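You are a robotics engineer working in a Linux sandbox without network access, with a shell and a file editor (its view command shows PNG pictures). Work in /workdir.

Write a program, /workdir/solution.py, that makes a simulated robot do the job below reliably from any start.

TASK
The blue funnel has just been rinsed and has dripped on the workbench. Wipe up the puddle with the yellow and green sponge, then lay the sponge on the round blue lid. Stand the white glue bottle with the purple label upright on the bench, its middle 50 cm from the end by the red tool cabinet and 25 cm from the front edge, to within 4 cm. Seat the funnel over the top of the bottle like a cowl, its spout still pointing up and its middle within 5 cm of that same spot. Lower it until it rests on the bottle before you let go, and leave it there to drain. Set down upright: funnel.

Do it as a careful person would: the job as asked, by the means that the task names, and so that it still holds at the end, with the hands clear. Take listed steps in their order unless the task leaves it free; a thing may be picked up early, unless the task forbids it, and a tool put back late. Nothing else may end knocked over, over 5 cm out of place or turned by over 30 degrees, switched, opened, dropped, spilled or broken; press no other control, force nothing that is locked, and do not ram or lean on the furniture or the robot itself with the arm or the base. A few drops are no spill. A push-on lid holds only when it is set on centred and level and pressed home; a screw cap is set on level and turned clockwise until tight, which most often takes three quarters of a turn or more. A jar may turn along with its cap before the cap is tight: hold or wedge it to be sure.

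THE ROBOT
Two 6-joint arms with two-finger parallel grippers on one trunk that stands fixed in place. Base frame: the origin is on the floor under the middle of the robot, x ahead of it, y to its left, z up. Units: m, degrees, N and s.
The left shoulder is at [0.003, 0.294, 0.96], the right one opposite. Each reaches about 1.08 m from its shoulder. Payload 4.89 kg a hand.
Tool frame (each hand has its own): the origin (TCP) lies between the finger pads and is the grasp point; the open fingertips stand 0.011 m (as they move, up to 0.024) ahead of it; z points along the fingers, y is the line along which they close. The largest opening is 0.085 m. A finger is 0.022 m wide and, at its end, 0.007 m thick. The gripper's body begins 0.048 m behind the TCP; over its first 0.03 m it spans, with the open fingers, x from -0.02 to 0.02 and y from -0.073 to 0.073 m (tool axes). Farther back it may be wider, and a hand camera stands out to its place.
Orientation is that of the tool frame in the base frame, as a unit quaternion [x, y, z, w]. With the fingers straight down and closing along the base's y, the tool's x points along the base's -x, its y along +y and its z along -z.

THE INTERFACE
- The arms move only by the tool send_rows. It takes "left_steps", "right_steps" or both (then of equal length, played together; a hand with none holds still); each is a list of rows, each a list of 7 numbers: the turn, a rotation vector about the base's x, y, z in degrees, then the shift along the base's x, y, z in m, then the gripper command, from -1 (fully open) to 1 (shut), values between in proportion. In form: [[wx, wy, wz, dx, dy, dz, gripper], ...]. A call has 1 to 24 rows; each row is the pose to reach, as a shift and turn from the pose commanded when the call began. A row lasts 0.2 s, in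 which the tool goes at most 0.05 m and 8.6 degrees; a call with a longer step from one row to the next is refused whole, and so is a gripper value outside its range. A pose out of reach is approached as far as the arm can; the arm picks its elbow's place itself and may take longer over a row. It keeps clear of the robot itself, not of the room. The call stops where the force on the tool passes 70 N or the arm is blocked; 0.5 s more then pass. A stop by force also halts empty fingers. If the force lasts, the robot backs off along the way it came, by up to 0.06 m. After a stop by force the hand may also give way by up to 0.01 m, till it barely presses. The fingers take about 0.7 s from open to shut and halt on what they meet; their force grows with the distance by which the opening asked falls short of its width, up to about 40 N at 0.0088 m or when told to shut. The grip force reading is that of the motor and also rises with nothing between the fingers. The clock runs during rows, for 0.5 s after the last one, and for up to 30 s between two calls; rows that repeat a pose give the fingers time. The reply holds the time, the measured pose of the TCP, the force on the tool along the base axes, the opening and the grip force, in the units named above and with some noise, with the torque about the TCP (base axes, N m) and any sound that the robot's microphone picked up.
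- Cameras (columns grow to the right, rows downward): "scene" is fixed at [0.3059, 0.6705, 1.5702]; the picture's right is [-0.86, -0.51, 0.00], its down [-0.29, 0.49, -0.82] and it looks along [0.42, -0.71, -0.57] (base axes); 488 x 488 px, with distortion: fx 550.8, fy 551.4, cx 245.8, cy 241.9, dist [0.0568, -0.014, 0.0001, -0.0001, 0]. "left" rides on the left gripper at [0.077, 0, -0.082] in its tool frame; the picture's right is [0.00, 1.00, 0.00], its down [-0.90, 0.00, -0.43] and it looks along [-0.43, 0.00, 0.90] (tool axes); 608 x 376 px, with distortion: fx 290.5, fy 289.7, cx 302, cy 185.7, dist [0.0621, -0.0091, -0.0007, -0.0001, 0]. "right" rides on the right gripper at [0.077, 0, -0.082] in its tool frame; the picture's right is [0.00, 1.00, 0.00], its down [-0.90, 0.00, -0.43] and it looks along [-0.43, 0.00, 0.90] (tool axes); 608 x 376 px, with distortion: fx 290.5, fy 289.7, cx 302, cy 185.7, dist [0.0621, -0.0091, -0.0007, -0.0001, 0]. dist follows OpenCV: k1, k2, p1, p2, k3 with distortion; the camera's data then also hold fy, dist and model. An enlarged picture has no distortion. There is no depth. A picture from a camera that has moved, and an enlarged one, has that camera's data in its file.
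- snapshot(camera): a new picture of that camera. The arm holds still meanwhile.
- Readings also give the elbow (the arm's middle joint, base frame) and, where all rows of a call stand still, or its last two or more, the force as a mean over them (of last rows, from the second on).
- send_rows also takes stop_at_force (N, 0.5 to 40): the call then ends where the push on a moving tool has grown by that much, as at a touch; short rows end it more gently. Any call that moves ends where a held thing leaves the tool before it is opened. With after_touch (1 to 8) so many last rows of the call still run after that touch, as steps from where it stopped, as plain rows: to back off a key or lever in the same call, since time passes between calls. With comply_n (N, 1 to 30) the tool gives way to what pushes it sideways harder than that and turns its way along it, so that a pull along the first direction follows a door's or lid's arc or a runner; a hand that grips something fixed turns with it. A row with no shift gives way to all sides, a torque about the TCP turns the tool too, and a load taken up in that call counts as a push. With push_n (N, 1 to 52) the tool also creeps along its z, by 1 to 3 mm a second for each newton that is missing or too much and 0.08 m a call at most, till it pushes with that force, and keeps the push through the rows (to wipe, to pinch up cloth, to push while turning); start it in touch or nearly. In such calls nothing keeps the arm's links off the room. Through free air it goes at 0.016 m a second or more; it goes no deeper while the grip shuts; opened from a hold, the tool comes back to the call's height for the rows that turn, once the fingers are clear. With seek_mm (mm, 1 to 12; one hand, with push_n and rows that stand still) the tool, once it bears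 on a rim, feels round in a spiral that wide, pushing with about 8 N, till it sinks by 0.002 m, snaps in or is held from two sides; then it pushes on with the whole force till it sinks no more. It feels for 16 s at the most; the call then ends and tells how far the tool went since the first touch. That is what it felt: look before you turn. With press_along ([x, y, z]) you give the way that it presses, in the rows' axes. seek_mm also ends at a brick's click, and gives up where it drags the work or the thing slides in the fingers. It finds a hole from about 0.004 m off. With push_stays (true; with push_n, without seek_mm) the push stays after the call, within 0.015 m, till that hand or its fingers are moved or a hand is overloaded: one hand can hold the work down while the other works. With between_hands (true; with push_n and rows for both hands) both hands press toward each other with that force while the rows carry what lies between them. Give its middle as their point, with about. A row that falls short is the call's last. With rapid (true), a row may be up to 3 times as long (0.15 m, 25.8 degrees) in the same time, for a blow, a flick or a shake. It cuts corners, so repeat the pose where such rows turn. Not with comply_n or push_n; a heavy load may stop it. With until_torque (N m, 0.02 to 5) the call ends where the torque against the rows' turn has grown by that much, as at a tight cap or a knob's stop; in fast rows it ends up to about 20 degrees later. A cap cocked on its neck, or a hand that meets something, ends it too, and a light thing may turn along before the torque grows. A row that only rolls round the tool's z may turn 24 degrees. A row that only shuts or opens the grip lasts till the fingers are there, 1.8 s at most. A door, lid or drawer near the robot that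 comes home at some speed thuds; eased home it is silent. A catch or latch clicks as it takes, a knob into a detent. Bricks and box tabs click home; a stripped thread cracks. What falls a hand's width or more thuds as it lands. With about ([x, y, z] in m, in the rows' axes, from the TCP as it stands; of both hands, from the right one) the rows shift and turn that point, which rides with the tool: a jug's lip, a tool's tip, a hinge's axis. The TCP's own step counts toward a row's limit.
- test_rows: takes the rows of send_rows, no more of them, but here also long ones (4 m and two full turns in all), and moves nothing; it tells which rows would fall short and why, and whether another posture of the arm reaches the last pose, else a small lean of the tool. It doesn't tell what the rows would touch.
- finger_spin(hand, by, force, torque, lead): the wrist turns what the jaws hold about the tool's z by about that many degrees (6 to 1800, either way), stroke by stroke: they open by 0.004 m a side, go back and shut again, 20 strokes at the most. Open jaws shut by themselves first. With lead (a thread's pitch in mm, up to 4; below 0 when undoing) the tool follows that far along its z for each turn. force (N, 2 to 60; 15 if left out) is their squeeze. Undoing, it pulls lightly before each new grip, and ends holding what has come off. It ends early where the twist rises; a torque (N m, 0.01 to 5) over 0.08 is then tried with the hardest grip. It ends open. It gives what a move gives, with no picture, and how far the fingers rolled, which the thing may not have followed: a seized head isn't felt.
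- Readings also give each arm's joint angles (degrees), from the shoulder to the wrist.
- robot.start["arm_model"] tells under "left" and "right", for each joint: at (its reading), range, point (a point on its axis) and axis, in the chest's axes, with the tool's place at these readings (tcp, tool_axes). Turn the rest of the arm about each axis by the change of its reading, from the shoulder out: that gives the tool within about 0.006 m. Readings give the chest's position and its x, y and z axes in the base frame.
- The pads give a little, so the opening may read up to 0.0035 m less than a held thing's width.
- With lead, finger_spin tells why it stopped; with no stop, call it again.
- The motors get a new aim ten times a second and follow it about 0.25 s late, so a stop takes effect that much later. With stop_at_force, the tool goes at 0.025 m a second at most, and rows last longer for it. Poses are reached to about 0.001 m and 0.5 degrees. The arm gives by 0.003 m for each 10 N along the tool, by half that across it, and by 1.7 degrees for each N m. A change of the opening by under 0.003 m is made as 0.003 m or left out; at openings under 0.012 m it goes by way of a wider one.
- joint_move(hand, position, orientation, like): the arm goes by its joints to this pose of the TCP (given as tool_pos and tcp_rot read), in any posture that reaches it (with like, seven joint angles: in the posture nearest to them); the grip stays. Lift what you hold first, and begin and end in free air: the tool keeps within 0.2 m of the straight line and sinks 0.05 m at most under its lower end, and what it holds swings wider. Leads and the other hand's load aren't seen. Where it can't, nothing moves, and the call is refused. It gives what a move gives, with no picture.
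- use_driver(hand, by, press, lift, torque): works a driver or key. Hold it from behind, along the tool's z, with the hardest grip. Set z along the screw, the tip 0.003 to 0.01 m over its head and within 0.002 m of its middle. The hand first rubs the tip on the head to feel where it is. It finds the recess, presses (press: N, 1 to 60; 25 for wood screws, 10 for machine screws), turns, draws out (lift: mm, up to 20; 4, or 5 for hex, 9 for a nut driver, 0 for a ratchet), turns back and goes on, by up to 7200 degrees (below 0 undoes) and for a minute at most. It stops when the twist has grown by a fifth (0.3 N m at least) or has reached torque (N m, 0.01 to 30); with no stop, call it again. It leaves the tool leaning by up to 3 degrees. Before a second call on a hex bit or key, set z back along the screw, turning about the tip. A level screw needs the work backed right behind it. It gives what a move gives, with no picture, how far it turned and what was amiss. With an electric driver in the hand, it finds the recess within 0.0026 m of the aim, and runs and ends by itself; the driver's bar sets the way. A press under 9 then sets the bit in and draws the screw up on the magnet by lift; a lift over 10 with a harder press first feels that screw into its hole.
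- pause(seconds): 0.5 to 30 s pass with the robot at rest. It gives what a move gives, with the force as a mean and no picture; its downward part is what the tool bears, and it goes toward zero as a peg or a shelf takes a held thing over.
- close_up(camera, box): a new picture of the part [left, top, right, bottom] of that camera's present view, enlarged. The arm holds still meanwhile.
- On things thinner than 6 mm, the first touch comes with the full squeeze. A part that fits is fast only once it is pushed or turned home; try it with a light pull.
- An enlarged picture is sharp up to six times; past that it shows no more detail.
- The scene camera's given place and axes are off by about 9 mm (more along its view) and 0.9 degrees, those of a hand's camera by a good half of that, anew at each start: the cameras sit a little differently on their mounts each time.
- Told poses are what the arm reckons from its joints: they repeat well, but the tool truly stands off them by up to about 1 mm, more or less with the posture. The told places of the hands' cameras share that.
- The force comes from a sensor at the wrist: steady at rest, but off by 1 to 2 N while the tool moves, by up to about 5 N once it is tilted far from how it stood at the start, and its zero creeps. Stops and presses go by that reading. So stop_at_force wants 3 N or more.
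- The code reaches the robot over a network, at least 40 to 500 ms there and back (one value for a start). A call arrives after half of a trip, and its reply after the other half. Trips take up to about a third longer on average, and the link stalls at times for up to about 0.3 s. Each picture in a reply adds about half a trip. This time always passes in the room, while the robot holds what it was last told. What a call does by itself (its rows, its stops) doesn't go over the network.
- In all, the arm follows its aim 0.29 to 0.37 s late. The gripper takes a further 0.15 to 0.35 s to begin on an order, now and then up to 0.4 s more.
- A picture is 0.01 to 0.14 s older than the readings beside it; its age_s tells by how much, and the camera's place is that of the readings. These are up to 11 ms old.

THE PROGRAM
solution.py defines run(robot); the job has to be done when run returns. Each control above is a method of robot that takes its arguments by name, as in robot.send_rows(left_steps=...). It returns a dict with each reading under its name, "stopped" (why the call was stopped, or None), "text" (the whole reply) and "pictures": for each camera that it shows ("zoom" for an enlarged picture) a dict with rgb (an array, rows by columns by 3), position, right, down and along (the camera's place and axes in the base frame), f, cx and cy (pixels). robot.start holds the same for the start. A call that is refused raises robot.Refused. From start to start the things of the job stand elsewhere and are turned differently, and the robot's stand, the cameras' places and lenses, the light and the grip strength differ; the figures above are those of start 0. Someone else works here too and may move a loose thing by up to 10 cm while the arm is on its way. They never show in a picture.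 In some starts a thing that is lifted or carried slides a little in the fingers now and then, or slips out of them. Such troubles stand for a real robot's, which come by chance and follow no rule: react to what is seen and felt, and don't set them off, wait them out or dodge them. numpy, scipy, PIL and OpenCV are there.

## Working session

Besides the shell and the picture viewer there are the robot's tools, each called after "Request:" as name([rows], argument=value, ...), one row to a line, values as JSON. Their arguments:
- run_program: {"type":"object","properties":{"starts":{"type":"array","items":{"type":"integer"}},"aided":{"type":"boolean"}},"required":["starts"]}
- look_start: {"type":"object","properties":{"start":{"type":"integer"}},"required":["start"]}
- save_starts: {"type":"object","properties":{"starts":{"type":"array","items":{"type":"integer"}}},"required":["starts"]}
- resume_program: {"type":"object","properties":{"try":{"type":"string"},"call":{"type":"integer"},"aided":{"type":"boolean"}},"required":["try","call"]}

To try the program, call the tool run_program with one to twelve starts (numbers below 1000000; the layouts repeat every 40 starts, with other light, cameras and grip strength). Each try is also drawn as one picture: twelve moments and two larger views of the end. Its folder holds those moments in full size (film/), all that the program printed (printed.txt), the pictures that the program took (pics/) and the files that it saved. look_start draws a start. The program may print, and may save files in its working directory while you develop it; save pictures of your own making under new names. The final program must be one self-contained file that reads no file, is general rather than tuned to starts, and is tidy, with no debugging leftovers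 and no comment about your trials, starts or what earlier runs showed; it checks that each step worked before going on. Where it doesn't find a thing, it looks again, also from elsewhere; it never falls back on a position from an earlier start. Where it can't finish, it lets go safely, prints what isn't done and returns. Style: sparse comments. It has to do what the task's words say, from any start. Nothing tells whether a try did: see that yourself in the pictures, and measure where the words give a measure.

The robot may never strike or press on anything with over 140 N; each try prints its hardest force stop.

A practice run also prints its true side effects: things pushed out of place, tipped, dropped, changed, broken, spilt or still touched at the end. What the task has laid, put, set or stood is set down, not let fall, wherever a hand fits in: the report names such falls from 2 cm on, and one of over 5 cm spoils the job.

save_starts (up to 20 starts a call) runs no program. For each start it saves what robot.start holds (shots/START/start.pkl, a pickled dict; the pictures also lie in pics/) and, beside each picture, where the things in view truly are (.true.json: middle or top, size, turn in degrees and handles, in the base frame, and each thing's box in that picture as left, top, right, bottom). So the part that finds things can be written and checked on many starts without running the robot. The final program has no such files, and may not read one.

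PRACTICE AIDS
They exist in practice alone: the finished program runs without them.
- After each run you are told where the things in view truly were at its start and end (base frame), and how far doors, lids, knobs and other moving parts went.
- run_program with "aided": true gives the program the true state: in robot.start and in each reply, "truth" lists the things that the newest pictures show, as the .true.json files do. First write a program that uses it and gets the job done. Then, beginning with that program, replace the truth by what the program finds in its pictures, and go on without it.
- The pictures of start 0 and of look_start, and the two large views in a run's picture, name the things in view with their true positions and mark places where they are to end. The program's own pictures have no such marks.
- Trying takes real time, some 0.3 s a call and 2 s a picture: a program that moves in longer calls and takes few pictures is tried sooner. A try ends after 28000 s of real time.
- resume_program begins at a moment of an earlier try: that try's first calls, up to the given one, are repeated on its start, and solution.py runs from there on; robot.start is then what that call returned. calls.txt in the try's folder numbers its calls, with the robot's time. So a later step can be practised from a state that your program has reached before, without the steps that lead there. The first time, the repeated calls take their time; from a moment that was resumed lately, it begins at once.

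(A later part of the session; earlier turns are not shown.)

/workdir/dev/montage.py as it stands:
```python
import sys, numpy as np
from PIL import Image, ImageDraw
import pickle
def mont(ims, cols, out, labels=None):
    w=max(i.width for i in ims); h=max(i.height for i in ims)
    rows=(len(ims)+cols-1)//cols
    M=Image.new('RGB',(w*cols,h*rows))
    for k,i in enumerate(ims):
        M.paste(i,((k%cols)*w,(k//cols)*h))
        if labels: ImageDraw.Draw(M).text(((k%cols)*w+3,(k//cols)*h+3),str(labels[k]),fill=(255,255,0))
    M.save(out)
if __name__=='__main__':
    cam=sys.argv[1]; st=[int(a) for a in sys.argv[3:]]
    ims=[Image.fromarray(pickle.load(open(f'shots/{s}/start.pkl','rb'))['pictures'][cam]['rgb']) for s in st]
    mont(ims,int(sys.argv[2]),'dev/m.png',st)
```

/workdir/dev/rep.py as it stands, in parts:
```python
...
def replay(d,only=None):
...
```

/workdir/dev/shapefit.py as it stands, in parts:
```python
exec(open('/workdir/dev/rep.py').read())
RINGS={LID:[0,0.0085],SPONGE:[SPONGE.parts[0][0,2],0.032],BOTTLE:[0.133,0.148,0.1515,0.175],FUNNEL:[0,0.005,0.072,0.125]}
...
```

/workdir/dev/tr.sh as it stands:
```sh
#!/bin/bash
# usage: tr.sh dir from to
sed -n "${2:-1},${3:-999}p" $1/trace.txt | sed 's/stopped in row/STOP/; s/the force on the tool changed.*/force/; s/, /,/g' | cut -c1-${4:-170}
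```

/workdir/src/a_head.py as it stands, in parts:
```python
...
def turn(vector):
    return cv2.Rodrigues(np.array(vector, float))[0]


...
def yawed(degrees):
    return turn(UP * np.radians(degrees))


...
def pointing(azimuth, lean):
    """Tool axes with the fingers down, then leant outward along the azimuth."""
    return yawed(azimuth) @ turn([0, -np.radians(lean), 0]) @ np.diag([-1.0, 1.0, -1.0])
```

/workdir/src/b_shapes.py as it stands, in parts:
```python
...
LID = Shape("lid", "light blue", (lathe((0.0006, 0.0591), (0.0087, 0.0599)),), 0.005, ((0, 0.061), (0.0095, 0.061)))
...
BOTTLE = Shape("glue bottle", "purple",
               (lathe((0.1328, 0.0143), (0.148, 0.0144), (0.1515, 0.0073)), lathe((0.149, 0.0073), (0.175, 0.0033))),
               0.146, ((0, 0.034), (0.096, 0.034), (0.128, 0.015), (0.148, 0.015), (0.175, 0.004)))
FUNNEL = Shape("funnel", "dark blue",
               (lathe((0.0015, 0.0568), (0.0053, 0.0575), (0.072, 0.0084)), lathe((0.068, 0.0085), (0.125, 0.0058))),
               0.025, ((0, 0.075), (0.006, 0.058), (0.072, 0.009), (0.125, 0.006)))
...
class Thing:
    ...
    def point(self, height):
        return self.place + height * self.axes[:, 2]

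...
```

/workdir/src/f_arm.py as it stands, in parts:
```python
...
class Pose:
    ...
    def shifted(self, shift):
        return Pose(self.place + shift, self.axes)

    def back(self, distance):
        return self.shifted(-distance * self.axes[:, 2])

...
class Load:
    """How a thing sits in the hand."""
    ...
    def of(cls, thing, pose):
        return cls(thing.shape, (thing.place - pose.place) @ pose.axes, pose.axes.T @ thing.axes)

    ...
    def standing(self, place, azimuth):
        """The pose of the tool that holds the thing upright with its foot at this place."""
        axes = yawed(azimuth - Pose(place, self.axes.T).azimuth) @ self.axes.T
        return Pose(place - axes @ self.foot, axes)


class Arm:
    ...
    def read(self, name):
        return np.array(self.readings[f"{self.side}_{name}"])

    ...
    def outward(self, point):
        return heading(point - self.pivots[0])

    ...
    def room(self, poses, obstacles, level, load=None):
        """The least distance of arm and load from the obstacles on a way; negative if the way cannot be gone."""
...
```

```bash
cd /workdir && n=$(grep -n "> seat_funnel" runs/009_start17/trace.txt | head -1 | cut -d: -f1); dev/tr.sh runs/009_start17 $n $((n+48)) | sed 's/S\[[-0-9,]*\] //'; echo; n=$(grep -n "> stand_bottle" runs/009_start11/trace.txt | head -1 | cut -d: -f1); dev/tr.sh runs/009_start11 $((n+13)) 400 | sed 's/S\[[-0-9,]*\] //' | grep -v "snap\|w 0.08" | cut -c1-150 | head -90
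```

```text
   > seat_funnel
 66  135.8 l 7 [575.5,124.6,1094.5] F [0.3,0.9,-1.1] w 0.0852 0.0 | G[787,2,888]0 F[632,241,862]0 
 67 snap left
 68  138.7 l 10 [449.8,379.6,1179.5] F [0.1,0.9,-0.4] w 0.0852 0.0 | G[787,2,888]0 F[632,241,862]0 
 69  141.9 r 12 [665.9,-209.5,1094.6] F [-0.4,0.9,0.1] w 0.0852 0.0 | G[787,2,888]0 F[632,241,862]0 
 70 snap right
   = sight glue bottle [787.5,2.3,801.5] tilt 0.0 m 0.89
   > pick left funnel
   > close_in left funnel
 71  145.0 l 11 [559.6,270.9,970.4] F [1.5,1.4,-0.9] w 0.0852 0.1 | G[787,2,888]0 F[632,241,862]0 
 72 snap left
   = sight funnel [626.5,250.4,801.5] tilt 0.0 m 0.71
 73  148.1 l 11 [593.0,259.6,934.7] F [0.5,1.6,-0.6] w 0.0852 0.0 | G[787,2,888]0 F[632,241,862]0 
 74 snap left
   = sight funnel [626.9,250.4,800.8] tilt 0.0 m 0.80
 75  151.2 l 11 [627.2,251.0,898.7] F [1.0,1.5,-0.7] w 0.0852 0.0 | G[787,2,888]0 F[632,241,862]0 
 76 snap left
   = sight funnel [626.3,250.8,800.9] tilt 0.0 m 0.87
 77  152.3 l 1 [626.1,250.4,898.6] F [1.0,1.2,-0.7] w 0.0852 0.0 | G[787,2,888]0 F[632,241,862]0 
 78  154.6 l 3 [626.0,250.4,898.6] F [0.8,1.2,-0.9] w 0.0175 27.2 | G[787,2,888]0 F[632,240,863]0 
   = load funnel [626.6,250.6,800.8] tilt 0.0 m 0.83
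   > carry left [0.788 0.002 0.89 ]
 79  160.2 l 24 [709.6,100.7,928.9] F [0.4,1.1,-0.7] w 0.0151 26.3 | G[787,2,888]0 F[713,90,863]0 
 80  165.8 l 24 [759.6,50.0,1094.0] F [-0.2,1.0,-1.6] w 0.0151 26.7 | G[791,0,888]3 F[762,39,1028]1 
 81  167.9 l 7 [787.7,2.6,1092.8] F [0.4,1.4,-1.0] w 0.0151 26.7 | G[831,-89,821]90 F[790,-8,1027]0 
 82 snap left
 83 snap right
   = load funnel [787.8,1.7,965.2] tilt 0.3 m 0.74
   = sight None
   ! SETBACK in seat_funnel : the bottle is not under the funnel
   > free_hands
 84  171.4 r 12 [449.5,-379.6,1179.3] F [-0.3,0.4,0.0] w 0.0852 0.0 | G[831,-89,821]90 F[790,-8,1027]0 
   > put_aside left
   > carry left [ 0.64  -0.08   0.801]
 85  177.0 l 24 [659.2,-5.4,1029.9] F [0.1,0.8,-1.0] w 0.0151 26.9 | G[831,-89,821]90 F[661,-16,964]0 
 86  180.7 l 15 [639.2,-79.6,959.1] F [0.2,1.1,-1.0] w 0.0151 26.8 | G[831,-89,821]90 F[640,-91,893]0 
 87  183.1 l 10 [640.6,-79.4,928.6] F [0.2,1.3,0.3] w 0.0151 27.0 | G[831,-89,821]90 F[641,-90,863]0 STOP 9 (left hand): force
 88  184.2 l 3 [639.6,-78.9,928.7] F [-0.2,1.0,-0.5] w 0.0151 26.6 | G[831,-89,821]90 F[640,-90,863]0 STOP 3 (left hand): force
   = lower -0.4 mm
   > let_go left [ 0.64  -0.08   0.801]
 89  185.1 l 1 [639.6,-78.9,928.8] F [-0.6,0.9,2.0] w 0.0151 27.1 | G[831,-89,821]90 F[640,-90,863]0 
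 90  187.3 l 3 [639.4,-78.8,928.4] F [0.1,1.1,-1.2] w 0.0852 0.0 | G[831,-89,821]90 F[640,-90,862]0 
 91  189.0 l 5 [585.7,-33.1,998.5] F [0.2,1.3,-0.9] w 0.0852 0.0 | G[831,-89,821]90 F[640,-90,862]0 
 92 snap left
   = sight funnel [638.8,-79.0,801.5] tilt 0.0 m 0.65
 93  190.5 l 3 [563.7,-15.3,1027.2] F [0.0,1.2,-1.0] w 0.0852 0.1 | G[831,-89,821]90 F[640,-90,862]0 
 94  194.1 l 14 [449.8,380.2,1179.7] F [0.7,0.3,-0.3] w 0.0852 0.0 | G[831,-89,821]90 F[640,-90,862]0 
   > take_stock
 95  196.0 r 6 [500.8,-399.8,1150.1] F [-1.1,1.1,0.5] w 0.0852 0.1 | G[831,-89,821]90 F[640,-90,862]0 

 56  115.9 l 3 [726.4,323.1,950.6] F [-0.8,1.5,-1.0] w 0.0291 19.8 | G[736,322,888]0 F[795,174,862]0 
   = load glue bottle [734.5,322.3,801.6] tilt 0.0 m 0.79
   > carry left [ 0.838 -0.05   0.801]
 57  117.7 l 24 [707.7,306.3,976.3] F [-0.7,1.9,2.2] w 0.0183 0.2 | G[732,312,889]5 F[795,174,862]0 STOP 6 (left hand): the held thing left the tool; 
   ! SETBACK in carry : the glue bottle is not in the fingers
   > free_hands
   > take_stock
   = interpret lid [739.9,-330.4,801.3] tilt 0.0 m 0.65; sponge [741.2,-329.8,810.8] tilt 0.0 m 0.83; funnel [797.1,184.1,801.3] tilt 0.0 m 0.82; glue
   > stand_bottle
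   > pick left glue bottle
   > close_in left glue bottle
   = sight glue bottle [736.2,319.3,801.3] tilt 0.0 m 0.90
   = sight glue bottle [728.0,320.4,803.9] tilt 0.0 m 0.69
   = sight glue bottle [740.7,319.0,801.6] tilt 0.0 m 0.63
 86  166.8 l 3 [729.1,320.3,949.1] F [-1.1,1.2,-1.5] w 0.0291 20.0 | G[737,319,888]1 F[795,174,862]0 
   = load glue bottle [736.5,319.4,801.4] tilt 0.0 m 0.80
   > carry left [ 0.838 -0.05   0.801]
 87  173.5 l 24 [658.7,162.8,974.3] F [-0.8,1.9,-1.1] w 0.0288 20.0 | G[668,159,889]1 F[795,174,862]0 
 88  179.2 l 24 [773.3,12.7,974.1] F [0.2,1.0,-1.0] w 0.0288 18.9 | G[783,8,889]1 F[795,174,862]0 
 89  182.4 l 12 [831.3,-45.8,973.6] F [-0.4,1.6,-0.7] w 0.0288 19.5 | G[840,-51,888]1 F[795,174,862]0 
 90  183.6 l 8 [831.6,-46.1,973.0] F [0.0,1.9,-0.5] w 0.0288 19.8 | G[841,-52,888]1 F[795,174,862]0 STOP 3 (left hand): force
 91  184.8 l 8 [831.7,-46.1,973.0] F [0.4,1.9,0.4] w 0.0288 20.2 | G[841,-52,888]1 F[795,174,862]0 STOP 3 (left hand): force
   = lower 24.0 mm
   ! SETBACK in stand_bottle : something is in the way of the glue bottle
   > free_hands
   > put_aside left
   > carry left [0.93  0.04  0.801]
 92  189.2 l 18 [922.9,43.2,973.3] F [-0.9,1.3,-1.0] w 0.0288 19.6 | G[931,39,888]1 F[795,174,862]0 
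 93  190.4 l 8 [922.9,43.0,973.3] F [-0.7,1.2,-0.2] w 0.0288 19.7 | G[931,39,888]0 F[795,174,862]0 STOP 3 (left hand): force
 94  191.6 l 8 [922.4,42.8,973.2] F [-0.8,1.4,0.3] w 0.0288 20.0 | G[931,39,888]0 F[795,174,862]0 STOP 2 (left hand): force
   = lower 24.2 mm
   ! SETBACK in put_aside : something is in the way of the glue bottle
   > put_aside left
   > carry left [0.93  0.04  0.801]
 95  193.0 l 3 [923.4,43.3,973.3] F [-0.3,1.2,-0.9] w 0.0288 19.1 | G[932,39,888]1 F[795,174,862]0 
 96  194.2 l 8 [923.5,43.0,972.9] F [-0.3,1.1,0.6] w 0.0288 19.6 | G[932,39,888]0 F[795,174,862]0 STOP 3 (left hand): force
 97  195.3 l 8 [923.3,43.0,972.9] F [0.0,1.3,1.0] w 0.0288 20.0 | G[932,39,888]0 F[795,174,862]0 STOP 2 (left hand): force
   = lower 23.9 mm
   ! SETBACK in put_aside : something is in the way of the glue bottle
 98  196.5 l 8 [923.1,42.9,972.8] F [0.0,1.4,0.6] w 0.0288 19.9 | G[932,39,888]0 F[795,174,862]0 STOP 2 (left hand): force
 99  197.6 l 8 [923.0,42.7,972.8] F [-0.2,1.4,1.2] w 0.0288 20.0 | G[932,39,888]0 F[795,174,862]0 STOP 3 (left hand): force
   = lower 23.8 mm
   > take_stock
   = interpret lid [739.9,-330.2,801.3] tilt 0.0 m 0.67; sponge [741.2,-329.5,810.8] tilt 0.0 m 0.86; funnel [797.0,184.2,801.3] tilt 0.0 m 0.81; glue
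   > stand_bottle
   > pick left glue bottle
   > close_in left glue bottle
   = sight glue bottle [930.7,40.2,801.3] tilt 0.0 m 0.73
   = sight glue bottle [931.7,40.0,800.9] tilt 0.0 m 0.81
   = sight glue bottle [938.3,37.6,800.6] tilt 0.0 m 0.82
128  249.9 l 3 [926.6,42.3,950.0] F [-0.7,1.1,-1.0] w 0.0291 20.2 | G[933,39,888]1 F[795,174,862]0 
   = load glue bottle [933.6,39.2,801.0] tilt 0.0 m 0.83
   > carry left [ 0.838 -0.05   0.801]
129  254.9 l 21 [831.5,-46.6,975.1] F [0.0,1.9,-3.6] w 0.0291 20.1 | G[837,-50,913]1 F[795,174,862]0 
130  257.1 l 8 [831.3,-46.8,949.7] F [0.2,1.3,-1.8] w 0.0291 19.8 | G[837,-51,888]1 F[795,174,862]0 STOP 7 (left hand): force
131  258.1 l 3 [830.8,-46.4,949.7] F [-0.2,1.9,-2.3] w 0.0291 19.7 | G[837,-50,888]1 F[795,174,862]0 STOP 2 (left hand): force
   = lower -0.6 mm
   > let_go left [ 0.838 -0.05   0.801]
132  259.2 l 1 [831.0,-46.5,949.7] F [-0.2,1.4,-1.6] w 0.0291 19.5 | G[837,-50,888]1 F[795,174,862]0 
   = sight glue bottle [834.1,-48.3,801.3] tilt 0.0 m 0.83
   > seat_funnel
   = sight glue bottle [836.1,-49.8,801.3] tilt 0.0 m 0.87
   > pick left funnel
   > close_in left funnel
   = sight funnel [794.0,185.9,801.3] tilt 0.0 m 0.75
   = sight funnel [795.6,185.7,800.4] tilt 0.0 m 0.81
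   = sight funnel [795.6,185.3,800.6] tilt 0.0 m 0.89
148  285.7 l 3 [795.8,185.2,898.8] F [-0.8,1.1,-0.3] w 0.0177 19.6 | G[836,-51,887]0 F[795,175,863]0 
   = load funnel [795.3,185.5,800.8] tilt 0.0 m 0.82
   > carry left [ 0.836 -0.05   0.89 ]
149  290.1 l 24 [802.1,80.3,982.8] F [-0.1,1.0,-0.9] w 0.0 15.8 | G[836,-51,887]0 F[802,83,862]0 STOP 19 (left hand): the held thing left the tool; th
   ! SETBACK in carry : the funnel is not in the fingers
   > free_hands
   > take_stock
   = interpret lid [739.7,-330.3,801.3] tilt 0.0 m 0.65; sponge [740.9,-329.6,810.8] tilt 0.0 m 0.85; funnel [804.7,92.9,801.3] tilt 0.0 m 0.80; glue 
   > seat_funnel
   = sight glue bottle [836.1,-50.0,801.3] tilt 0.0 m 0.86
   > pick left funnel
   > close_in left funnel
   = sight funnel [802.6,95.2,801.3] tilt 0.0 m 0.77
   = sight funnel [803.0,95.0,800.9] tilt 0.0 m 0.80
   = sight funnel [803.6,95.0,800.9] tilt 0.0 m 0.87
184  353.8 l 3 [803.1,95.3,898.8] F [-0.6,0.9,0.5] w 0.0177 19.4 | G[836,-51,887]0 F[803,85,863]0 
   = load funnel [803.4,95.0,800.7] tilt 0.0 m 0.84
   > carry left [ 0.836 -0.05   0.89 ]
185  359.4 l 24 [828.3,30.5,1094.0] F [-0.5,1.7,-1.9] w 0.0177 19.9 | G[836,-51,887]0 F[828,20,1058]0 
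186  362.1 l 9 [835.2,-50.4,1093.3] F [-0.2,1.0,-0.8] w 0.0177 20.3 | G[836,-51,887]0 F[834,-61,1057]0 
   = load funnel [836.3,-50.7,994.5] tilt 1.5 m 0.71
   = sight glue bottle [836.2,-50.3,800.6] tilt 0.0 m 0.86
189  365.4 l 10 [833.6,-50.7,1019.2] F [0.0,2.5,0.0] w 0.0177 19.8 | G[836,-51,887]0 F[833,-61,983]1 
```

```bash
cd /workdir && cat > dev/t5.py <<'E'
exec(open('/workdir/dev/rep.py').read())
V,arms,L=replay('runs/009_start17',[])
far=[Thing(LID,np.array([3.,3,0]),np.eye(3))]
for shape,pitch,hz,gh,short,leans in((BOTTLE,90,0.021,0.07,0.008,(-45,-35,-25,-55)),(FUNNEL,112,0.0525,0.092,0.011,(-50,-42,-35,-60))):
  for p in((0.62,-0.1),(0.7,0.0),(0.79,-0.05),(0.87,-0.05),(0.92,0.0),(0.6,0.3),(0.8,0.3)):
    row=''
    for hd in range(0,360,30):
        ax=yawed(hd)@turn([0,np.radians(pitch),0]); t=Thing(shape,np.array([*p,0.8+hz])-gh*ax[:,2]*[1,1,0],ax); res='.'
        for lean in leans:
          for h,a in arms.items():
            for A in(pointing(hd,lean),pointing(hd+180,-lean)):
              if res!='.': break
              g=Pose(t.point(gh),A).back(short); ld=Load.of(t,g); up=g.shifted([0,0,0.12])
              if a.room([g.back(0.1),g,up],far,0.8)<0: continue
              for sw in(0,30,-30,60,-60,90,-90):
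                s=ld.standing(np.array([*p,0.8]),a.outward(t.place)+sw)
                if a.room([g,up,Pose(up.place,s.axes),s],far,0.8)>0: res='%s%d'%(h[0],-lean); break
        row+='%5s'%res
    print(shape.name[:6],p,row)
E
time python dev/t5.py
```

```text
glue b (0.62, -0.1)   r45  l45  l45  l45  l45  l45  l45  l45  l45  r45  r45  r45
glue b (0.7, 0.0)     .  l35  l45  l45  l45  l45  l45  l45  l45  r45  r45  r35
glue b (0.79, -0.05)     .    .  l45  l45  l45  l45  l45  l45  r45  r45  r45    .
glue b (0.87, -0.05)     .    .    .  l45  l45  r45  l45  l45  r45  r45    .    .
glue b (0.92, 0.0)     .    .    .  l45  l45  r45  l45  l45  r45  r45    .    .
glue b (0.6, 0.3)   l45  l45  l45  l45  l45  l45  l45  l45  l45  l45  l45  l45
glue b (0.8, 0.3)     .  l25  l45  l45  l45  l45  l45  l45  l45  l45  l35    .
funnel (0.62, -0.1)   r42  l50  l50  l50  l50  r50  l50  l50  l50  r50  r50  r50
funnel (0.7, 0.0)     .  l35  l50  l50  l50  r50  l50  l50  l50  r50  r50  r35
funnel (0.79, -0.05)     .    .  l50  l50  l50  r50  l50  l50  r50  r50  r50    .
funnel (0.87, -0.05)     .    .    .  l50  l50  r50  l50  l50  r50  r50    .    .
funnel (0.92, 0.0)     .    .    .  l50  l50  r50  l50  l50  r50  r50    .    .
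funnel (0.6, 0.3)   l50  l50  l50  l50  l50  l50  l42  l50  l50  l50  l50  l50
funnel (0.8, 0.3)     .    .  l50  l50  l50  l50  l42  l50  l50  l50  l35    .
real	0m23.761s
user	0m23.196s
sys	0m0.289s
```

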